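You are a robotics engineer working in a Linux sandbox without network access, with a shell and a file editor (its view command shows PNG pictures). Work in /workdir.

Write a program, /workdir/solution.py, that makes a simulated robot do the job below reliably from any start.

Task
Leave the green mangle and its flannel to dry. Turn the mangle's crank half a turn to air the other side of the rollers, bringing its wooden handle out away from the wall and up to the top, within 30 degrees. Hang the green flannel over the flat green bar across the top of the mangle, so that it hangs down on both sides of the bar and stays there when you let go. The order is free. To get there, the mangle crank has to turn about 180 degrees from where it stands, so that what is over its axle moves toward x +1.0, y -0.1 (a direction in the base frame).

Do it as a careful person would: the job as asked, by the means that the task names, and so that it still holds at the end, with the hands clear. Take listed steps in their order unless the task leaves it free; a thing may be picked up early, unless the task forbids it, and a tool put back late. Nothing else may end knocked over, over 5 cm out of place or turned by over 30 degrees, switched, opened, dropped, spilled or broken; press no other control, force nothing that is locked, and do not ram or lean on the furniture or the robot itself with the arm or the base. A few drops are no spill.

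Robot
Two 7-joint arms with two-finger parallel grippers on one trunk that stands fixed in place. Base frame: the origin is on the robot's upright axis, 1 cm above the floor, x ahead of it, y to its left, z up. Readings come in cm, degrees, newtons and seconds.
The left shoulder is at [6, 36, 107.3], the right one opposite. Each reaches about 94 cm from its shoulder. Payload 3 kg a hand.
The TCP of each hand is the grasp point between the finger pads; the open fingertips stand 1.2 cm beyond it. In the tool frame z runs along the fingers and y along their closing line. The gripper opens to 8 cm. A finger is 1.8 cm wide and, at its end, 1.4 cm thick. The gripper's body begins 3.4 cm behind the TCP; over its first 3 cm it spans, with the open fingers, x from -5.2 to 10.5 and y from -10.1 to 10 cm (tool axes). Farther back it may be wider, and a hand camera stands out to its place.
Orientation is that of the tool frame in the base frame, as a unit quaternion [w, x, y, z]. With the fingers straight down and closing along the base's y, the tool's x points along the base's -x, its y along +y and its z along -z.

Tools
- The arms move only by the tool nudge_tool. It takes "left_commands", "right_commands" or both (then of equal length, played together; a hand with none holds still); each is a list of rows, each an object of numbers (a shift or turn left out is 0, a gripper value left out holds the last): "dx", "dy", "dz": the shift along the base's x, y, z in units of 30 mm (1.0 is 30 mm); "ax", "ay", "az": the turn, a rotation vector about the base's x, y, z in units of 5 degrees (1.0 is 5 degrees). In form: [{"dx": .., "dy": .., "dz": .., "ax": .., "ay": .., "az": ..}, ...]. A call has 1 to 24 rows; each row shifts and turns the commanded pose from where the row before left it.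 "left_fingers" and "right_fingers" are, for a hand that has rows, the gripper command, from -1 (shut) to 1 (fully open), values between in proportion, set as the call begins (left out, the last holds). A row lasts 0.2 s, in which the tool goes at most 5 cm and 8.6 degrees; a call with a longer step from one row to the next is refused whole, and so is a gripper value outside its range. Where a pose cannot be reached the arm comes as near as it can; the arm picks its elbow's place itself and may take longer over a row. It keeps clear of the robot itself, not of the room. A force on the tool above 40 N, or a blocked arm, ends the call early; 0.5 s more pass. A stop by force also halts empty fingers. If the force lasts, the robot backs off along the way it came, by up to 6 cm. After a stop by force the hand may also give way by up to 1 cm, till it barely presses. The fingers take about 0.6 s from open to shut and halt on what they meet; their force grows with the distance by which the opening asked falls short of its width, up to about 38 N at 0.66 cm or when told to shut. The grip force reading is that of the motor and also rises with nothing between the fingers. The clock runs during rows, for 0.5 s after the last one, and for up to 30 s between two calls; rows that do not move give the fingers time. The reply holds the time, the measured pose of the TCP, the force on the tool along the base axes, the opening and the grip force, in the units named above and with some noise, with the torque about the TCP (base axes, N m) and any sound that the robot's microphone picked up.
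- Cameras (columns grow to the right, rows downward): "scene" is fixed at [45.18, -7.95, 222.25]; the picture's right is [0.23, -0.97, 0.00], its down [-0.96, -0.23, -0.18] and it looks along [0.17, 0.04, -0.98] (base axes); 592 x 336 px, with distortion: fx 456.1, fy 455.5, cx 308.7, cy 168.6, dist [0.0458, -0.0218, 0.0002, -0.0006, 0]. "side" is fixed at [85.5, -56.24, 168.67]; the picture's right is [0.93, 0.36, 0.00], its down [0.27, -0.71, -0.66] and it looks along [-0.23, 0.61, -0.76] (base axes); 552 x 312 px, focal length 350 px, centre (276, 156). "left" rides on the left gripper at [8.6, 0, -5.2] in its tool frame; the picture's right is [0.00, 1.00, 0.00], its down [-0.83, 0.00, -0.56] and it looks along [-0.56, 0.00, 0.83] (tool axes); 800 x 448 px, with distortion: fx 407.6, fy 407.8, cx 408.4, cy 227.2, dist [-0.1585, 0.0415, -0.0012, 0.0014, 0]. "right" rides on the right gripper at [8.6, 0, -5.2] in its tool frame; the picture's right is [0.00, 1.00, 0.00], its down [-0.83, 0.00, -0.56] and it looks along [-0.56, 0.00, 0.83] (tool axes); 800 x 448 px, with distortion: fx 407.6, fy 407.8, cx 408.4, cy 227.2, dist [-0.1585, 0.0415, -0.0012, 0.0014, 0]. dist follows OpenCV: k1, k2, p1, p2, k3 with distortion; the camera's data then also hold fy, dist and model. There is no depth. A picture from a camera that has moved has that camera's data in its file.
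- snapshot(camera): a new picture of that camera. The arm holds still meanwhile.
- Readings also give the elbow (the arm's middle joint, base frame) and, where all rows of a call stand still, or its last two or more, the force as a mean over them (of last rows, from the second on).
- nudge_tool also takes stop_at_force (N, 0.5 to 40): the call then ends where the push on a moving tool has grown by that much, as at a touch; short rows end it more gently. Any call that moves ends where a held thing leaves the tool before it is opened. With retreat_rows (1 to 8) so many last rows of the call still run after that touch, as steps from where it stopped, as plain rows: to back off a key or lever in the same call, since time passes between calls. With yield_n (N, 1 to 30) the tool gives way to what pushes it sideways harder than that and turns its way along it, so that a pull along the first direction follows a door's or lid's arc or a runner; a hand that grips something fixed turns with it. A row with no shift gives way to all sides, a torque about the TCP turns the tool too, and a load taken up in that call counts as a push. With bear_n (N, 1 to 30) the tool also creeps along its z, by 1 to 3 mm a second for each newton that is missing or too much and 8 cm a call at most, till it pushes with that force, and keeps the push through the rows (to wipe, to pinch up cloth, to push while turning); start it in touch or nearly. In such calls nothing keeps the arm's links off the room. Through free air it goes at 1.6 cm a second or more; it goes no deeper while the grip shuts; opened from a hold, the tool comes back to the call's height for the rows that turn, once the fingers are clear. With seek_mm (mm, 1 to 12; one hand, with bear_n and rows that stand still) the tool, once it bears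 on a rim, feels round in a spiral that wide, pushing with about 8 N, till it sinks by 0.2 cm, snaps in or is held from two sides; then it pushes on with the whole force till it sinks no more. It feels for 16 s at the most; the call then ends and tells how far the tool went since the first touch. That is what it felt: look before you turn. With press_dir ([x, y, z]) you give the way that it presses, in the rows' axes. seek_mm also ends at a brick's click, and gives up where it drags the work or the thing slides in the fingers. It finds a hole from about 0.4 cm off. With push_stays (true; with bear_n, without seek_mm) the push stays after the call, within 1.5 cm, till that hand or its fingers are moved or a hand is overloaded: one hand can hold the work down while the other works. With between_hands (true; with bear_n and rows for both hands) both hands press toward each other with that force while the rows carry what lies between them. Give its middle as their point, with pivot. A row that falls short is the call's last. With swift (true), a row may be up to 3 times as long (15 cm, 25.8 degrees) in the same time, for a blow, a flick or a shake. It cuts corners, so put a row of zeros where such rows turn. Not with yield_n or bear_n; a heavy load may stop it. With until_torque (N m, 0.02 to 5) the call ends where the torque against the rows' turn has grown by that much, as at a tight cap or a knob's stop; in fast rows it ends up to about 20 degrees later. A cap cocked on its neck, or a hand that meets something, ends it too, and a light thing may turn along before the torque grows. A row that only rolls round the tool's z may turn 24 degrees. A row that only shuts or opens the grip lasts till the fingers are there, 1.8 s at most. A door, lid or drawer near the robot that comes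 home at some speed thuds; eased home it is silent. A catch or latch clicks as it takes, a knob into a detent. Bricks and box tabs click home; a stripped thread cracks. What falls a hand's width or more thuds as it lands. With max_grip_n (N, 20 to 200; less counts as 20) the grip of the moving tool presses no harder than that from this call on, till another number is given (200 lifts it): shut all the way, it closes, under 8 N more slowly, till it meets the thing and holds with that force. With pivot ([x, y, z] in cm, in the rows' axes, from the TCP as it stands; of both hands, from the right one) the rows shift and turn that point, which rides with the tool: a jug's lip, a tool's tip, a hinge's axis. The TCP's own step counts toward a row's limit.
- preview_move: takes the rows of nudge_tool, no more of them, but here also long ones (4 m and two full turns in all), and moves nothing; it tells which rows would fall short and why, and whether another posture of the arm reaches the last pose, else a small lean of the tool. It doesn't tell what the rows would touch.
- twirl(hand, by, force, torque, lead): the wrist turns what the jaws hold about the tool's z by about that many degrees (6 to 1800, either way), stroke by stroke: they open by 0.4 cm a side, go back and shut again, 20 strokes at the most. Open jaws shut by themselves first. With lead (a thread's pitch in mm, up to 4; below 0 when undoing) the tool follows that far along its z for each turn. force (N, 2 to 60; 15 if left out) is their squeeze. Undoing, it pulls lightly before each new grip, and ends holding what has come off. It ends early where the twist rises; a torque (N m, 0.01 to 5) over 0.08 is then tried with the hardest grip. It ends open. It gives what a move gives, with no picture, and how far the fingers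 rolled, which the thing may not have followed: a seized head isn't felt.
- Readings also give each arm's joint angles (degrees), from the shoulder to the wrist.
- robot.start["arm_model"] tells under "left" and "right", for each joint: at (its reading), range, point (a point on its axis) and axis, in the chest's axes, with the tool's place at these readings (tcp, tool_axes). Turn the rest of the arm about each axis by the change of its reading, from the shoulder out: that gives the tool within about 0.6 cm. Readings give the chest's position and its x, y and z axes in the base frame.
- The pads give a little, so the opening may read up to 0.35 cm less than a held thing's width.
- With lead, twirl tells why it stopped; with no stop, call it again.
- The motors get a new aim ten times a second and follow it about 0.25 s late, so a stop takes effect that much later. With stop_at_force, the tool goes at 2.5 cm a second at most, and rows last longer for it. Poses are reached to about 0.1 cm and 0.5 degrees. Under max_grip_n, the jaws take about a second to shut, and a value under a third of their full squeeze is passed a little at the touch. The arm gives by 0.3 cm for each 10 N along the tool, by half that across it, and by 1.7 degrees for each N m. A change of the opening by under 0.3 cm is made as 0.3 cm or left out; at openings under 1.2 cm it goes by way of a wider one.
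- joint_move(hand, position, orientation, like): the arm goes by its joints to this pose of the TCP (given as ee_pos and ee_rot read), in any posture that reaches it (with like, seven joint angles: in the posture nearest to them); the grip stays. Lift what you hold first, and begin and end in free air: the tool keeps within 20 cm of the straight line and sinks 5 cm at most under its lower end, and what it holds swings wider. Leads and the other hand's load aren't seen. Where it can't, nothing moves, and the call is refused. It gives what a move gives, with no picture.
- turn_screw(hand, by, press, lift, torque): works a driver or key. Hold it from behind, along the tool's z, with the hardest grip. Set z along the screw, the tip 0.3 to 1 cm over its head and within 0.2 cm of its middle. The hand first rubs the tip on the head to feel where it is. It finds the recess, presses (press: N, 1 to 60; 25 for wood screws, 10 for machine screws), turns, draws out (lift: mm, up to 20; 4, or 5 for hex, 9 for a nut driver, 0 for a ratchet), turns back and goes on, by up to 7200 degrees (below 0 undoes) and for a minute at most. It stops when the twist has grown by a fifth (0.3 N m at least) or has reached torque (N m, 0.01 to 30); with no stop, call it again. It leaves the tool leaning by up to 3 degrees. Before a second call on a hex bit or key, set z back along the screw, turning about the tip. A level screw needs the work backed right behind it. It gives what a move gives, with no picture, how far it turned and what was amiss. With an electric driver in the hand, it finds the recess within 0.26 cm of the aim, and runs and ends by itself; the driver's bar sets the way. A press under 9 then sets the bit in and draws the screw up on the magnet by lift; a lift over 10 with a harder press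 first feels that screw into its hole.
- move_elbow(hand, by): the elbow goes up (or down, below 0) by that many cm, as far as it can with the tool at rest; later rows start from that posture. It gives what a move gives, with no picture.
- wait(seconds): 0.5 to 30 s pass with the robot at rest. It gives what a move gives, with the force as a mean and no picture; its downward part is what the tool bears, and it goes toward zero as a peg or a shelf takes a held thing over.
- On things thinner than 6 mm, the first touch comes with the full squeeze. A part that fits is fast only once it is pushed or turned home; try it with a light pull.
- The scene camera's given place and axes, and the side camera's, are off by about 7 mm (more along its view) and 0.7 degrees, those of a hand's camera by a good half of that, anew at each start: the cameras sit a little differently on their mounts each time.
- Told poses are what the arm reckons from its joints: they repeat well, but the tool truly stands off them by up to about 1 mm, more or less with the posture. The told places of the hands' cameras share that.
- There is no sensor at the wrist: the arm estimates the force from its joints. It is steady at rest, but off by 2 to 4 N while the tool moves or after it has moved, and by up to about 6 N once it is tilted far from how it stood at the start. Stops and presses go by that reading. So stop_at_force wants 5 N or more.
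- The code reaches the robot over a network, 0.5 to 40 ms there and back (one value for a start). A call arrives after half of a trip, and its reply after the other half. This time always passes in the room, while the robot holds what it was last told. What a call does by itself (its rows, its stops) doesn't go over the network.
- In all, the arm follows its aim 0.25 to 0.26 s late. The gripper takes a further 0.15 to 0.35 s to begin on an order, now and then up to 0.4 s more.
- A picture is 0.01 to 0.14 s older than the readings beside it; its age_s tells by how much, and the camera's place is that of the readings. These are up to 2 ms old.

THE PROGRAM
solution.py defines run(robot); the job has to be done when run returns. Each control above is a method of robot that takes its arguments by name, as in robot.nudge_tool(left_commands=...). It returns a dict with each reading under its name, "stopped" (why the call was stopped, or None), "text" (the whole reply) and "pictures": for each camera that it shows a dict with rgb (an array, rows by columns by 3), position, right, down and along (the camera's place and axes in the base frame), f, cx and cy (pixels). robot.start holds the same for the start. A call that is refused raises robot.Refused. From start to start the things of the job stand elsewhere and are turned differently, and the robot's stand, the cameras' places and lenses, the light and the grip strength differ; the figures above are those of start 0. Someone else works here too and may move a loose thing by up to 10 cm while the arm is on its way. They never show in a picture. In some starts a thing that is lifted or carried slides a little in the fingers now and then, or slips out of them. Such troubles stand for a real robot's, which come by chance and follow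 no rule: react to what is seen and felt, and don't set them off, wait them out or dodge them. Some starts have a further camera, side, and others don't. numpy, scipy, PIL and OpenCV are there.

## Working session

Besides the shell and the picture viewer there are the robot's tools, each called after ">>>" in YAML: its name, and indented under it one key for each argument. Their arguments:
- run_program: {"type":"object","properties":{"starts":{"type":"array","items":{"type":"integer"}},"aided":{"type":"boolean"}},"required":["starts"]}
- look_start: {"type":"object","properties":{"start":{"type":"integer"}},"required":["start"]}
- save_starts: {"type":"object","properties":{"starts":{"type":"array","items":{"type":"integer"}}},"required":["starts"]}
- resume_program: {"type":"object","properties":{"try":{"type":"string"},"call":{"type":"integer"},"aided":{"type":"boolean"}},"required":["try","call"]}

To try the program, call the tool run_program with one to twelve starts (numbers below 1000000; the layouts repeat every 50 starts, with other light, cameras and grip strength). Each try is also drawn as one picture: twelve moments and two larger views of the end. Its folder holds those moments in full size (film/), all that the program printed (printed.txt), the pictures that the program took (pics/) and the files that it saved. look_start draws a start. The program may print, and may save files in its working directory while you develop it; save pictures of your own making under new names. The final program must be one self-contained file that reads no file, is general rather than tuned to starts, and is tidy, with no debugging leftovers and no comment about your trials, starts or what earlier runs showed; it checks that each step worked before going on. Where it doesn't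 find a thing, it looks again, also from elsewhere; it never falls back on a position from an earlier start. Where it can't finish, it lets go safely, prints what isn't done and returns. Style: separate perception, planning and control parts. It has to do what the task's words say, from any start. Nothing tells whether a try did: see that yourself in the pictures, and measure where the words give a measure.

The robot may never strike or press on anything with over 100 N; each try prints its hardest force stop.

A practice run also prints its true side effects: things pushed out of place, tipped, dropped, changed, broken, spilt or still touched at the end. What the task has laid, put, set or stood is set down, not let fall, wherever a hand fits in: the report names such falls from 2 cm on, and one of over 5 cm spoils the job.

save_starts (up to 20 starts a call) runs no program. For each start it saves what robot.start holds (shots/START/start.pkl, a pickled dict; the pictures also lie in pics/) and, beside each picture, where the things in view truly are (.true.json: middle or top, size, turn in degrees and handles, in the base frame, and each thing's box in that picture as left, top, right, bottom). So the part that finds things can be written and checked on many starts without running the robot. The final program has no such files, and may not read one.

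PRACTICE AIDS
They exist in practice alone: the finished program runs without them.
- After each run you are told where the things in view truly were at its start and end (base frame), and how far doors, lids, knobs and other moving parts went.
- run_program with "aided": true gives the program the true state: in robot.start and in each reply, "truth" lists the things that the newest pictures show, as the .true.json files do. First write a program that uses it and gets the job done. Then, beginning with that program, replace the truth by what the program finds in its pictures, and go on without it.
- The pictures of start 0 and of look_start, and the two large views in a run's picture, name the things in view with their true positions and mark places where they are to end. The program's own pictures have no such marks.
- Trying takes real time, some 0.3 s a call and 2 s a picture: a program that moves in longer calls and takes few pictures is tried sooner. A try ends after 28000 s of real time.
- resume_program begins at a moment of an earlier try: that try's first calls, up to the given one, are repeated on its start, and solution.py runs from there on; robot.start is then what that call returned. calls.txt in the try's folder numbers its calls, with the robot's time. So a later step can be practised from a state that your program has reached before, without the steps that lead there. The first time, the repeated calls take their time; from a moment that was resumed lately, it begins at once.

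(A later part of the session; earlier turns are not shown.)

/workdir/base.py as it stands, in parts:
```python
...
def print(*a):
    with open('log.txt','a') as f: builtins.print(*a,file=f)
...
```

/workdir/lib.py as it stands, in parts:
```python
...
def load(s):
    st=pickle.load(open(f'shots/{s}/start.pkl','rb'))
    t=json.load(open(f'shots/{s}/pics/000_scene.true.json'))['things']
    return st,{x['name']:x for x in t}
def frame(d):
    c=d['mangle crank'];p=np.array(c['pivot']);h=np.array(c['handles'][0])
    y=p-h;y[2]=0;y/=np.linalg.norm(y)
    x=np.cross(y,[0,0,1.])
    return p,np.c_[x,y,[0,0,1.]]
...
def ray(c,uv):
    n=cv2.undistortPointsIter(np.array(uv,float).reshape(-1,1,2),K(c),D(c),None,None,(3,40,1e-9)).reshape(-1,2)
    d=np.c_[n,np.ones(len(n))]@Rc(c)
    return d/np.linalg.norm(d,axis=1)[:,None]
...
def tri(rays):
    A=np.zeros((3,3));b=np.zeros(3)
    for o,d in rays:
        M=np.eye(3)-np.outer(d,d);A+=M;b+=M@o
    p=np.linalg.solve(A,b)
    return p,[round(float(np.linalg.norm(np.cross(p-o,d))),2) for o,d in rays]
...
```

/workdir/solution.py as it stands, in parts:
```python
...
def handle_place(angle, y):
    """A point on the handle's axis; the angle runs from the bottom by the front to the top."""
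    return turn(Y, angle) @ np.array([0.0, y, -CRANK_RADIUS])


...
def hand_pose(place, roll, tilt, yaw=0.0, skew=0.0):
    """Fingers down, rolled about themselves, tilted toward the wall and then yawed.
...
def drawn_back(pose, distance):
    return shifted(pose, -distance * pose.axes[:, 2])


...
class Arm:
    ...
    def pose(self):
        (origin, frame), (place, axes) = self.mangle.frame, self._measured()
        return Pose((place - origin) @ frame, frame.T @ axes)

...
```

```bash
cd /workdir && cat > kin.py <<'EOF'
from lib import *
import solution as S
from scipy.spatial.transform import Rotation as Rot
np.set_printoptions(precision=1,suppress=True,linewidth=200)
def rod(a,t):
    K=np.array([[0,-a[2],a[1]],[a[2],0,-a[0]],[-a[1],a[0],0]]);return np.eye(3)+np.sin(t)*K+(1-np.cos(t))*K@K
class K:
    def __init__(s,n,side):
        st,d=load(n);p,R=frame(d);a=st['arm_model'][side];c=np.array(st['chest position'])
        s.at=np.array(a['at']);s.lim=np.array(a['range']);s.P=(np.array(a['point'])+c-p)@R;s.A=np.array(a['axis'])@R
        s.tcp=(np.array(a['tcp'])+c-p)@R;s.T=R.T@np.array(a['tool_axes']).T
    def fk(s,q):
        R=np.eye(3);t=np.zeros(3);P=[];A=[]
        for i in range(7):
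            P.append(R@s.P[i]+t);A.append(R@s.A[i])
            Q=rod(s.A[i],np.radians(q[i]-s.at[i]));t=t+R@(s.P[i]-Q@s.P[i]);R=R@Q
        return R@s.tcp+t,R@s.T,np.array(P),np.array(A)
    def ik(s,pose,q,it=60):
        q=np.array(q,float)
        for _ in range(it):
            p,R,P,A=s.fk(q)
            e=np.r_[(pose.place-p)/30,Rot.from_matrix(pose.axes@R.T).as_rotvec()]
            if abs(e).max()<2e-3: return q
            J=np.vstack([np.cross(A,p-P).T/30,A.T])
            d=J.T@np.linalg.solve(J@J.T+1e-3*np.eye(6),e);d*=min(1,.4/abs(d).max())
            q=np.clip(q+np.degrees(d),s.lim[:,0],s.lim[:,1])
    def spheres(s,q):
        p,R,P,A=s.fk(q);o=[]
        for t in np.linspace(0,1,4): o.append((P[1]+t*(P[2]-P[1]),7))
        for k in(-5,5): o.append((P[3]+k*A[3],6.5))
        u=A[4]*np.sign(A[4]@(P[4]-P[3]))
        for t in (0,10,20,30): o.append((P[4]-t*u,6))
        for k in(-7,7): o.append((P[5]+k*A[5],5.5))
        for t in (12,20,26): o.append((p-t*R[:,2],5.5))
        for k in(-7.5,-3,3,7.5): o.append((p-7.5*R[:,2]+k*R[:,1],3))
        o.append((p+R@[8.6,0,-6],3))
        return np.array([a for a,b in o]),np.array([b for a,b in o])
    def clear(s,q):
        C,r=s.spheres(q);best=(99,'')
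        for n,b in BOX.items():
            b=np.array(b).reshape(3,2);d=np.linalg.norm(C-np.clip(C,b[:,0],b[:,1]),axis=1)-r
            best=min(best,(round(float(d.min()),1),n+str(d.argmin())))
        sh=s.P[0];d=np.linalg.norm(C[6:]-np.clip(C[6:],sh-[0,0,33],sh),axis=1)-r[6:]-8.5
        return min(best,(round(float(d.min()),1),'self'+str(d.argmin()+6)))
BOX=dict(board=(-22,-3,-19.5,19.5,.5,3),frame=(-4.4,4.4,-20,20,-10,14),bar=(-3,3,-20,20,14,16),tray=(3,30,-19.5,19.5,-2,3),wall=(30,50,-200,200,-100,200),shelf=(7,30,-80,30,52,90),rack=(-12,30,27,120,-100,120),dryer=(-10,30,-88,-48,-100,-22))
if __name__=='__main__':
    st,d=load(102);p,R=frame(d);L,Rr=st['pictures']['left'],st['pictures']['right']
    for n,a,b in (('lid',(293,225),(530,205)),('lidtop',(241,228),(503,193)),('washer',(165,213),(313,197))):
        x,e=tri([(np.array(L['position']),ray(L,a)[0]),(np.array(Rr['position']),ray(Rr,b)[0])]);print(n,(x-p)@R,e)
    k=K(102,'left');rng=np.random.default_rng(0)
    for roll,skews in ((90,(0,-30,-60)),(-90,(45,60,75,90))):
      for skew in skews:
        for t0 in (45,60,75,90):
            way=[S.hand_pose(S.handle_place(a0+a,-31),roll,t0-a,0,skew) for a0 in range(0,180,45) for a in (0,15,30,45)]
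            way=[S.drawn_back(way[0],8)]+way;best=None
            for _ in range(12):
                q=k.ik(way[0],k.at+rng.normal(0,40,7))
                if q is None: continue
                qs=[q]
                for w in way[1:]:
                    q=k.ik(w,q)
                    if q is None: break
                    qs.append(q)
                else:
                    qs=np.array(qs);c=min(k.clear(x) for x in qs);mg=np.minimum(qs-k.lim[:,0],k.lim[:,1]-qs).min()
                    sc=min(c[0],mg/3)
                    if best is None or sc>best[0]: best=(round(sc,1),c,round(mg),qs[0].round().tolist(),qs[-1].round().tolist())
            print(roll,skew,t0,best and best[1:])
EOF
time python3 kin.py
```

```text
lid [  1.2 -61.2 -27.3] [0.51, 0.51]
lidtop [ -9.2 -61.2 -18.5] [0.62, 0.62]
washer [ -31.1 -105.2  -56. ] [0.57, 0.57]
90 0 45 ((-0.8, 'board11'), 0, [-82.0, -99.0, 117.0, 139.0, 109.0, 36.0, 100.0], [-109.0, -55.0, 82.0, 122.0, 56.0, 78.0, 93.0])
90 0 60 ((-5.2, 'board10'), 14, [-69.0, 69.0, 65.0, 147.0, -144.0, 101.0, -134.0], [-93.0, 65.0, 103.0, 128.0, -78.0, 84.0, -180.0])
90 0 75 ((-1.8, 'board10'), 19, [35.0, 39.0, -18.0, 138.0, -107.0, 63.0, -92.0], [20.0, -7.0, -28.0, 139.0, -47.0, 33.0, -190.0])
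90 0 90 ((0.2, 'board10'), 20, [-107.0, -69.0, 136.0, 131.0, -80.0, 48.0, -86.0], [-61.0, -11.0, 51.0, 142.0, -65.0, 23.0, -169.0])
90 -30 45 None
90 -30 60 ((6.7, 'board10'), 11, [-9.0, 43.0, 25.0, 118.0, -82.0, 83.0, -127.0], [-38.0, 11.0, 39.0, 115.0, -36.0, 78.0, -198.0])
90 -30 75 ((7.0, 'board10'), 31, [-15.0, 56.0, 36.0, 114.0, -95.0, 105.0, -114.0], [-67.0, 18.0, 74.0, 120.0, -57.0, 81.0, -178.0])
90 -30 90 ((5.4, 'dryer19'), 37, [-2.0, 62.0, 25.0, 107.0, -93.0, 112.0, -104.0], [-51.0, 9.0, 57.0, 125.0, -63.0, 75.0, -167.0])
90 -60 45 ((4.7, 'dryer19'), 7, [-9.0, 64.0, 30.0, 80.0, -65.0, 111.0, -151.0], [-30.0, 38.0, 44.0, 87.0, -48.0, 123.0, -202.0])
90 -60 60 ((3.5, 'dryer18'), 21, [-10.0, 69.0, 33.0, 79.0, -73.0, 117.0, -136.0], [-35.0, 37.0, 50.0, 93.0, -55.0, 122.0, -188.0])
90 -60 75 ((1.5, 'dryer18'), 22, [-11.0, 77.0, 40.0, 76.0, -85.0, 127.0, -123.0], [-42.0, 43.0, 63.0, 97.0, -66.0, 127.0, -172.0])
90 -60 90 ((0.6, 'dryer18'), 14, [-135.0, -82.0, 141.0, 75.0, -23.0, 95.0, -134.0], [-135.0, -31.0, 136.0, 105.0, -36.0, 93.0, -181.0])
-90 45 45 ((6.6, 'frame19'), 47, [10.0, 45.0, 2.0, 104.0, -52.0, 78.0, 27.0], [-6.0, 21.0, 7.0, 98.0, -28.0, 99.0, -32.0])
-90 45 60 ((6.7, 'board19'), 21, [-113.0, -75.0, 124.0, 107.0, -1.0, 60.0, 9.0], [-123.0, -32.0, 116.0, 108.0, -12.0, 82.0, -37.0])
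-90 45 75 ((4.5, 'dryer15'), 42, [6.0, 57.0, 14.0, 98.0, -71.0, 100.0, 59.0], [-21.0, 17.0, 28.0, 111.0, -49.0, 92.0, -2.0])
-90 45 90 ((3.2, 'dryer15'), 26, [-10.0, 73.0, 36.0, 91.0, -93.0, 125.0, 72.0], [-47.0, 26.0, 61.0, 113.0, -67.0, 103.0, 17.0])
-90 60 45 ((6.0, 'dryer15'), 40, [12.0, 59.0, -0.0, 83.0, -44.0, 96.0, 21.0], [-2.0, 30.0, 6.0, 90.0, -35.0, 113.0, -32.0])
-90 60 60 ((3.5, 'dryer15'), 34, [-2.0, 65.0, 23.0, 80.0, -65.0, 111.0, 42.0], [-25.0, 32.0, 36.0, 94.0, -49.0, 116.0, -11.0])
-90 60 75 ((1.6, 'dryer15'), 32, [24.0, 67.0, -10.0, 79.0, -46.0, 100.0, 46.0], [9.0, 25.0, -4.0, 100.0, -43.0, 103.0, -6.0])
-90 60 90 ((0.7, 'dryer15'), 20, [40.0, 79.0, -32.0, 75.0, -30.0, 98.0, 49.0], [37.0, 28.0, -34.0, 105.0, -40.0, 95.0, 2.0])
-90 75 45 ((2.9, 'dryer15'), 15, [-3.0, 84.0, 32.0, 48.0, -70.0, 130.0, 20.0], [-29.0, 51.0, 51.0, 78.0, -61.0, 142.0, -20.0])
-90 75 60 ((1.1, 'dryer15'), 15, [1.0, 84.0, 24.0, 47.0, -67.0, 129.0, 32.0], [-25.0, 45.0, 43.0, 83.0, -59.0, 137.0, -9.0])
-90 75 75 ((-0.3, 'dryer15'), 5, [-144.0, -94.0, 131.0, 49.0, -5.0, 113.0, 24.0], [-134.0, -49.0, 127.0, 91.0, -23.0, 106.0, -25.0])
-90 75 90 ((-0.9, 'dryer15'), 0, [-147.0, -99.0, 131.0, 40.0, -8.0, 119.0, 38.0], [-133.0, -48.0, 128.0, 94.0, -26.0, 104.0, -10.0])
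-90 90 45 None
-90 90 60 None
-90 90 75 None
-90 90 90 None
real	0m5.328s
user	0m5.413s
sys	0m0.060s
```

```bash
cd /workdir && cat build.sh && cat src/1_head.py src/2_mangle.py
```

```text
cat src/[0-9]_*.py > solution.py
"""Leave the mangle to dry: crank handle to the top, flannel over the top bar.

Lengths are in cm and angles in degrees.  Unless said otherwise, places are in the mangle's
frame: origin in the middle of the crank's axle, x toward the wall, y along the axle away from
the crank, z up.  That frame is found in the pictures; only the things' shapes are known.
"""
import itertools
from collections import namedtuple

import cv2
import numpy as np
from scipy.ndimage import map_coordinates
from scipy.optimize import least_squares
from scipy.spatial import ConvexHull, KDTree
from scipy.spatial.transform import Rotation

X, Y, Z = np.eye(3)

BOARD_FRONT, BOARD_BACK, BOARD_SIDE, BOARD_TOP = -22.0, -3.6, 17.6, 2.8
BAR_HALF, BAR_TOP = 3.0, 15.9
CRANK_RADIUS, HANDLE_RADIUS, HANDLE_ENDS = 14.0, 1.4, (-34.1, -25.2)
CLOTH_LENGTH, CLOTH_WIDTH = 22.0, 15.0

Pose = namedtuple("Pose", "place axes")


class Trouble(Exception):
    """A step did not work."""


def turn(axis, degrees):
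    return Rotation.from_rotvec(np.multiply(axis, degrees), degrees=True).as_matrix()


def grid(*ranges):
    return np.array(list(itertools.product(*ranges)), float)


def around(middle, reach, step):
    return middle + np.arange(-reach, reach + 1e-6, step)


# ======================================================================================
# Perception: pictures and the mangle
# ======================================================================================

def colour_masks(rgb):
    """Masks of wood, green paint and green cloth, with the colour cast taken out."""
    smooth = cv2.GaussianBlur(rgb.astype(np.float32), (0, 0), 1.0) + 4.0
    red, green, blue = np.moveaxis(np.log(smooth), 2, 0)
    over_red, over_blue = green - red, green - blue
    grey = ((smooth.min(2) > 50) & (smooth.max(2) < 245)
            & (abs(over_red + 0.08) < 0.2) & (abs(over_blue - 0.13) < 0.25))
    if grey.any():
        over_red -= np.median(over_red[grey])
        over_blue -= np.median(over_blue[grey])
    greenish = (over_red > 0.3) & (over_blue > 0.15 * over_red)
    cloth = greenish & (over_blue > 0.61 * over_red) & (smooth[..., 1] > 24)
    wood = (over_blue - over_red > 0.27) & (over_red < 0.02) & (over_blue > 0.1)
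    return {"wood": wood, "paint": greenish & ~cloth, "cloth": cloth}


class View:
    """One picture with its camera's pose in the base frame."""

    def __init__(self, camera, picture):
        self.camera = camera
        self.place = np.array(picture["position"], float)
        self.axes = np.array([picture[k] for k in ("right", "down", "along")], float).T
        self.focal = np.array([picture["f"], picture.get("fy", picture["f"])], float)
        self.centre = np.array([picture["cx"], picture["cy"]], float)
        self.dist = np.array(picture.get("dist", np.zeros(5)), float)
        self.rgb = np.asarray(picture["rgb"], np.float32)
        self.masks = colour_masks(self.rgb)

    def pixels(self, pose, points):
        """Where points show, for a camera pose given in the points' frame."""
        local = (points - pose.place) @ pose.axes
        depth = np.maximum(local[..., 2], 1e-3)
        x, y = np.clip(local[..., 0] / depth, -2, 2), np.clip(local[..., 1] / depth, -2, 2)
        k1, k2, p1, p2, k3 = self.dist
        r = np.minimum(x * x + y * y, 2.5)
        gain = 1 + r * (k1 + r * (k2 + r * k3))
        bent = np.stack([x * gain + 2 * p1 * x * y + p2 * (r + 2 * x * x),
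                         y * gain + 2 * p2 * x * y + p1 * (r + 2 * y * y)], -1)
        return bent * self.focal + self.centre

    def rays(self, pose, pixels):
        bent = ((pixels - self.centre) / self.focal).reshape(-1, 1, 2)
        flat = cv2.undistortPointsIter(bent, np.eye(3), self.dist, None, None, (3, 30, 1e-8))
        return np.c_[flat.reshape(-1, 2), np.ones(len(flat))] @ pose.axes.T

    def holds(self, pixels, margin=0):
        size = np.array(self.rgb.shape[1::-1])
        return ((pixels >= margin) & (pixels <= size - 1 - margin)).all(-1)

    @staticmethod
    def read(image, pixels, order=1):
        """Values of an image at pixels; 0 outside it."""
        return map_coordinates(np.asarray(image, np.float32),
                               [pixels[..., 1], pixels[..., 0]], order=order)


class Solid:
    """A convex part of the mangle."""

    def __init__(self, stuff, corners):
        self.stuff, self.corners = stuff, np.array(corners, float)
        self.faces = ConvexHull(self.corners).equations

    @classmethod
    def box(cls, stuff, xs, ys, zs, bevel=0.0):
        corners = grid(xs, ys, zs)
        inward = np.sign(corners.mean(0) - corners) * bevel
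        return cls(stuff, np.vstack([corners + inward * (1 - axis) for axis in (X, Y, Z)]))

    @classmethod
    def rod(cls, stuff, x, ys, z, radius):
        angles = np.linspace(0, 2 * np.pi, 20, endpoint=False)
        return cls(stuff, [(x + radius * np.cos(a), y, z + radius * np.sin(a))
                           for a in angles for y in ys])

    def depth(self, eye, rays):
        """How far along each ray the solid begins; infinite where the ray misses it."""
        slope = rays @ self.faces[:, :3].T
        along = -(self.faces[:, :3] @ eye + self.faces[:, 3]) / np.where(slope, slope, 1e-12)
        enter = np.where(slope < 0, along, 0).max(-1)
        leave = np.where(slope >= 0, along, np.inf).min(-1)
        return np.where(enter < leave, enter, np.inf)

    def outline(self, eye, spacing=0.5):
        """Points on the outline seen from eye, and the outward direction at each."""
        middle = self.corners.mean(0)
        sight = middle - eye
        across = np.linalg.svd(sight[None])[2][1:]
        offsets = self.corners - eye
        ring = self.corners[ConvexHull(offsets @ across.T / (offsets @ sight)[:, None]).vertices]
        points, outward = [np.empty((0, 3))], [np.empty((0, 3))]
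        for a, b in zip(ring, np.roll(ring, -1, 0)):
            count = int(np.linalg.norm(b - a) / spacing + 0.5)
            normal = np.cross(a - eye, b - eye)
            normal *= np.sign(normal @ (a - middle)) / np.linalg.norm(normal)
            points.append(a + np.outer((np.arange(count) + 0.5) / max(count, 1), b - a))
            outward.append(np.tile(normal, (count, 1)))
        return np.vstack(points), np.vstack(outward)


def handle_place(angle, y):
    """A point on the handle's axis; the angle runs from the bottom by the front to the top."""
    return turn(Y, angle) @ np.array([0.0, y, -CRANK_RADIUS])


def handle_solid(angle):
    x, _, z = handle_place(angle, 0.0)
    return Solid.rod("wood", x, HANDLE_ENDS, z, HANDLE_RADIUS)


FIXED_PARTS = [
    Solid.box("wood", (BOARD_FRONT, BOARD_BACK), (-BOARD_SIDE, BOARD_SIDE), (1.6, BOARD_TOP), 0.15),
    Solid.box("wood", (3.6, 29.5), (-17.4, 17.4), (-2.0, 2.3), 0.1),
    Solid.box("paint", (-BAR_HALF, BAR_HALF), (-20.0, 20.0), (13.9, BAR_TOP), 0.35),
    Solid.box("paint", (-4.35, 4.35), (-20.0, -17.85), (-10.0, 13.9), 0.35),
    Solid.box("paint", (-4.35, 4.35), (17.85, 20.0), (-10.0, 13.9), 0.35),
    Solid.rod("roller", 0.0, (-17.0, 17.0), 0.0, 3.2),
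    Solid.rod("roller", 0.0, (-17.0, 17.0), 6.4, 3.2),
]


def stuff_along(parts, eye, points):
    """What the sight lines through these points meet first."""
    depths = np.array([part.depth(eye, points - eye) for part in parts])
    stuffs = np.array([part.stuff for part in parts])
    return np.where(np.isfinite(depths.min(0)), stuffs[depths.argmin(0)], "")


def match_outline(view, pose, part, parts, reach):
    """Pairs a part's visible outline with the picture's edges, up to reach pixels from it.

    Gives the model points, the edge pixels, the edges' normals and the number of points tried.
    """
    points, outward = part.outline(pose.place)
    pixels = view.pixels(pose, points)
    clear = (view.holds(pixels, reach + 6)
             & (stuff_along(parts, pose.place, points + 0.3 * outward) != part.stuff))
    for other in parts:
        if other is not part:
            clear &= other.depth(pose.place, points - 0.3 * outward - pose.place) > 1
    points, outward, pixels = points[clear], outward[clear], pixels[clear]
    tangents = view.pixels(pose, points + 0.002 * np.cross(outward, points - pose.place)) - pixels
    normals = tangents[:, ::-1] * (-1, 1) / np.linalg.norm(tangents, axis=1, keepdims=True)

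    steps = np.arange(-reach - 5, reach + 6)
    lines = pixels[:, None] + steps[:, None] * normals[:, None]
    total = np.cumsum(view.read(view.masks[part.stuff], lines), 1)
    fall = (2 * total[:, 5:-5] - total[:, :-10] - total[:, 10:]) / 5
    best = (fall - 0.15 * abs(steps[5:-5]) / reach).argmax(1)
    colours = np.stack([view.read(view.rgb[..., k], lines) for k in range(3)], -1)
    near = abs(steps[:-1] - steps[5:-5][best][:, None]) <= 2
    weight = np.linalg.norm(np.diff(colours, axis=1), axis=2) ** 3 * near + 1e-9
    offsets = weight @ (steps[:-1] + 0.5) / weight.sum(1)
    good = fall.max(1) > 0.65
    return points[good], (pixels + offsets[:, None] * normals)[good], normals[good], len(good)


class Mangle:
    """Where the mangle stands (x, y, z, yaw in the base frame), and the cameras' mount errors."""

    MOUNT_SPREAD = np.array([0.25, 0.25, 0.25, 0.25, 0.25, 0.25])
    MARKS = [  # places, and what wood, paint and cloth seen there count
        (grid((-20, -13, -6), around(0, 15, 5), [BOARD_TOP]), (1, -1, 1)),
        (grid((-2, 1.5), around(0, 18, 3), [BAR_TOP]), (-1, 1, 0)),
        (grid([-3.9], (-19, 19), (5, 8, 11)), (-1, 1, 0)),
        (grid([-1.5], around(0, 13.5, 3), [8.5]), (-1, -1, -1)),
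        (grid((-20, -13), (-22, 22), [BOARD_TOP]), (-1, 0, -1)),
        (grid((-1, 1), (-24, 24), [BAR_TOP]), (0, -1, -1)),
        (grid([7], around(0, 15, 5), [BAR_TOP]), (0, -1, -1)),
    ]

    def __init__(self):
        self.stand = None
        self.mounts = {"left": np.zeros(6), "right": np.zeros(6)}
        self.views = []

    @property
    def frame(self):
        return Pose(self.stand[:3], turn(Z, self.stand[3]))

    def camera(self, view, stand=None, mounts=None):
        """The pose of a view's camera in the mangle's frame."""
        stand = self.stand if stand is None else stand
        mount = (mounts or self.mounts).get(view.camera, np.zeros(6))
        back = turn(Z, -stand[3])
        return Pose(back @ (view.place + view.axes @ mount[:3] - stand[:3]),
                    back @ view.axes @ turn(mount[3:], 1.0))

    def find(self, views):
        """Searches the space in front of the robot; tells whether the mangle is there."""
        stands = grid(around(72, 33, 3), around(0, 54, 3), around(88, 12, 6), around(0, 30, 10))
        x, y, z, yaw = self._likeliest(stands, views, 9)
        stands = grid(around(x, 4, 1), around(y, 4, 1), around(z, 5, 1), around(yaw, 8, 2))
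        self.stand = self._likeliest(stands, views, 7)
        self.views = [view for view in views if view.camera in self.mounts]
        return self._fit((24, 12, 6, 4))

    def refine(self, view):
        """Takes in one more picture; tells whether all the pictures agree with the model."""
        self.views.append(view)
        return self._fit((14, 7, 4))

    def _likeliest(self, stands, views, blur):
        turns = Rotation.from_euler("z", stands[:, 3:], degrees=True).as_matrix()
        score = np.zeros(len(stands))
        for view, (places, counts) in itertools.product(views, self.MARKS):
            worth = sum(np.float32(count) * view.masks[stuff]
                        for count, stuff in zip(counts, ("wood", "paint", "cloth")))
            points = places @ turns.transpose(0, 2, 1) + stands[:, None, :3]
            pixels = view.pixels(Pose(view.place, view.axes), points)
            score += view.read(cv2.GaussianBlur(worth, (0, 0), blur), pixels, 0).sum(1)
        return stands[score.argmax()]

    def _fit(self, reaches):
        def unpack(values):
            return values[:4], {"left": values[4:10], "right": values[10:]}

        def misses(values):
            stand, mounts = unpack(values)
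            errors = [((view.pixels(self.camera(view, stand, mounts), points) - edges)
                       * normals).sum(1) for view, points, edges, normals in matches]
            errors = np.concatenate(errors)
            damped = np.sign(errors) * np.sqrt(np.log1p(errors ** 2))
            return np.r_[0.3 * damped, values[4:] / np.tile(self.MOUNT_SPREAD, 2)]

        for reach in reaches:
            matches, tried = [], 0
            for view in self.views:
                found = [match_outline(view, self.camera(view), part, FIXED_PARTS, reach)
                         for part in FIXED_PARTS if part.stuff in view.masks]
                *columns, counts = zip(*found)
                matches.append((view, *map(np.vstack, columns)))
                tried += sum(counts)
            matched = sum(len(match[1]) for match in matches)
            if matched < 100:
                return False
            start = np.r_[self.stand, self.mounts["left"], self.mounts["right"]]
            self.stand, self.mounts = unpack(least_squares(misses, start, max_nfev=25).x)
        return matched > 0.45 * tried
```

```bash
cd /workdir && cat src/3_things.py src/4_plan.py
```

```text
# ======================================================================================
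# Perception: the crank and the flannel
# ======================================================================================

def crank_angle(view, pose):
    """The handle's angle as one picture shows it, or None."""
    wood = view.masks["wood"].astype(np.float32)

    def contrast(angle):
        points, outward = handle_solid(angle).outline(pose.place)
        return np.mean([view.read(wood, view.pixels(pose, points - gap * outward))
                        - view.read(wood, view.pixels(pose, points + gap * outward))
                        for gap in (0.15, 0.4, 0.7, 1.0)])

    rough = max(np.arange(-90.0, 270.0, 2.0), key=contrast)
    angle = max(around(rough, 2.0, 0.25), key=contrast)
    return angle if contrast(angle) > 0.35 else None


def in_sight(eye, points):
    """Which points the mangle does not hide."""
    return np.all([part.depth(eye, points - eye) > 1 for part in FIXED_PARTS], 0)


class Silhouette:
    """The flannel's patch in one picture."""

    def __init__(self, view, pose):
        self.view, self.pose = view, pose
        cloth = cv2.morphologyEx(view.masks["cloth"].astype(np.uint8), cv2.MORPH_OPEN,
                                 np.ones((5, 5), np.uint8))
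        labels = cv2.connectedComponents(cloth)[1]
        brightness = np.bincount(labels.ravel(), (cloth * view.rgb[..., 1]).ravel())
        self.mask = cloth * (labels == brightness.argmax()).astype(np.uint8)
        self.found = self.mask.sum() > 1000
        self.gap = cv2.distanceTransform(1 - self.mask, cv2.DIST_L2, 5)
        self.patch = 4.0 * np.argwhere(self.mask[::4, ::4])[:, ::-1]

    def shown(self, points):
        return (self.view.holds(self.view.pixels(self.pose, points))
                & in_sight(self.pose.place, points))

    def misses(self, points, shown):
        """In cm: from the shown points to the patch, and from the patch to the points."""
        pixels = self.view.pixels(self.pose, points)
        scale = np.linalg.norm(points.mean(0) - self.pose.place) / self.view.focal[0]
        return (scale * self.view.read(self.gap, pixels[shown]),
                np.maximum(scale * KDTree(pixels).query(self.patch)[0] - 0.35, 0))


Ledge = namedtuple("Ledge", "front back top")
BOARD = Ledge(BOARD_FRONT, np.inf, BOARD_TOP)
BAR = Ledge(-BAR_HALF, BAR_HALF, BAR_TOP)


class Drape:
    """The flannel spread on a ledge and hanging over its edges.

    The shape is its middle (x, y) and its yaw as if it lay flat, and how steeply it comes to
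    hang in front and behind.  Its points run from the front hem to the back hem.
    """

    SHEET = np.stack(np.meshgrid(around(0, CLOTH_LENGTH / 2, 0.5), around(0, CLOTH_WIDTH / 2, 0.5),
                                 indexing="ij"), -1)

    def __init__(self, ledge, shape):
        self.ledge, self.shape, self.misfit = ledge, shape, 1.0
        self.x, self.y, self.yaw, front_slope, back_slope = shape
        flat = self.SHEET @ turn(Z, self.yaw)[:2, :2].T + (self.x, self.y)
        run = around(ledge.front + 3.0, 30.0, 0.25)
        slope = np.radians(front_slope * self._bend(ledge.front - run)
                           - back_slope * self._bend(run - ledge.back))
        ahead, up = 0.25 * np.cumsum([np.cos(slope), np.sin(slope)], 1)
        level = len(run) // 2
        self.points = np.stack([np.interp(flat[..., 0], run, ahead - ahead[level] + run[level]),
                                flat[..., 1],
                                np.interp(flat[..., 0], run, up - up[level] + ledge.top + 0.7)], -1)

    @staticmethod
    def _bend(past_edge):
        return 1 - np.exp(-(np.maximum(past_edge + 2.5, 0) / 4.0) ** 2)

    @classmethod
    def fit(cls, ledge, silhouettes, guesses):
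        """The drape that explains the silhouettes best; misfit is the share that it doesn't."""
        def misses(shape, shown=None):
            points = cls(ledge, shape).points.reshape(-1, 3)
            shown = shown or [each.shown(points) for each in silhouettes]
            return [miss for each, part in zip(silhouettes, shown)
                    for miss in each.misses(points, part) if len(miss)]

        def costs(shape, shown=None):
            damped = [np.sqrt(np.log1p(miss ** 2) / len(miss)) for miss in misses(shape, shown)]
            return np.concatenate(damped + [0.001 * (shape[3:] - 70.0)])

        shape = min(guesses, key=lambda guess: np.sum(costs(guess) ** 2))
        for _ in range(3):
            points = cls(ledge, shape).points.reshape(-1, 3)
            shape = least_squares(costs, shape, x_scale=(1, 1, 5, 10, 10), ftol=1e-2, max_nfev=8,
                                  args=([each.shown(points) for each in silhouettes],)).x
        drape = cls(ledge, shape)
        drape.misfit = max(np.mean(miss > 0.6) for miss in misses(shape))
        return drape


# ======================================================================================
# Planning: poses and ways of the hands
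# ======================================================================================

def hand_pose(place, roll, tilt, yaw=0.0, skew=0.0):
    """Fingers down, rolled about themselves, tilted toward the wall and then yawed.

    Skew turns the hand about its closing line, which leaves the pads' plane as it is.
    """
    return Pose(np.array(place, float), turn(Z, yaw) @ turn(Y, -tilt) @ turn(Z, roll)
                @ np.diag([-1.0, 1.0, -1.0]) @ turn(Y, skew))


def shifted(pose, by):
    return Pose(pose.place + by, pose.axes)


CRANK_VIEWS = [hand_pose((-20, -32, 17), 90, 65), hand_pose((-21, -29, 12), 90, 68, -8)]
BOARD_VIEW = hand_pose((-13, -26, 31), 90, 10, skew=-22)
REAR_VIEW = hand_pose((3.5, -32, 29), 90, 68, 63)
FRONT_VIEW = hand_pose((-21, 1, 23), -90, 70, 8)
LEFT_POSTURE, RIGHT_POSTURE = [0, -5, 30, 140, -120, 35, 45], [0, -5, 10, 140, -135, 25, 55]

STROKE, STROKE_TILT, GRIP_Y = 45.0, 73.0, -31.0


def handle_grip(angle, tilt=STROKE_TILT):
    return hand_pose(handle_place(angle, GRIP_Y), 90, tilt)


def drawn_back(pose, distance):
    return shifted(pose, -distance * pose.axes[:, 2])


def crank_strokes(angle):
    """Arcs that take the handle to the top; it doesn't spin, so the hand turns along with it."""
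    count = int(np.ceil(abs(180 - angle) / (STROKE + 2)))
    ends = np.linspace(angle, 180, count + 1)
    return [[handle_grip(now, STROKE_TILT - now + min(first, last))
             for now in np.linspace(first, last, 10)] for first, last in zip(ends, ends[1:])]


def rows_along(pose, way, step):
    """Shifts and turns, one pair a row, that lead from a pose through the way's poses."""
    for goal in way:
        shift = goal.place - pose.place
        twist = Rotation.from_matrix(goal.axes @ pose.axes.T).as_rotvec(degrees=True)
        count = int(max(np.linalg.norm(shift) / step, np.linalg.norm(twist) / 8.0)) + 1
        yield from [(shift / count, twist / count)] * count
        pose = goal


def skew_for(place, yaw, shoulder):
    """The least skew that keeps the wrist of a level hand far enough from its shoulder."""
    for skew in range(0, 50, 5):
        wrist = drawn_back(hand_pose(place, -90, 90, yaw, skew), 26.0).place
        if np.linalg.norm((wrist - shoulder)[:2]) > 27.0:
            break
    return skew


def scooping_way(drape, shoulder):
    """In with the lower finger under the hanging hem, then up along the hem's own arc."""
    hem_x, hem_y, hem_z = drape.points[0].mean(0)
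    skew = skew_for((hem_x, hem_y, hem_z), drape.yaw, shoulder)
    level_x = drape.x - CLOTH_LENGTH / 2
    spots = [(hem_x - 5.0, hem_z + 2.0), (hem_x + 1.2, hem_z + 2.0), (hem_x + 1.0, hem_z + 3.2),
             (level_x + 1.0, BOARD_TOP + 2.7)]
    return [hand_pose((x, hem_y, z), -90, 90, drape.yaw, skew) for x, z in spots], skew


def hanging_way(skew):
    """Up from the board and over the bar, which holds the flannel's lower part back."""
    return [hand_pose((x, 0, z), -90, tilt, 0, skew)
            for x, z, tilt in ((-16, 22, 70), (-8, 26, 45), (1, 24.5, 38), (6.0, 19.8, 31))]


def evening_way(drape):
    """Two fingertips come down on the bar and slide the flannel toward its short side."""
    slide = np.clip(-drape.x, -3.5, 3.5)
    return [hand_pose((0.2 + x, drape.y, BAR_TOP), 0, 30) for x in (-slide / 2, slide / 2)]
```

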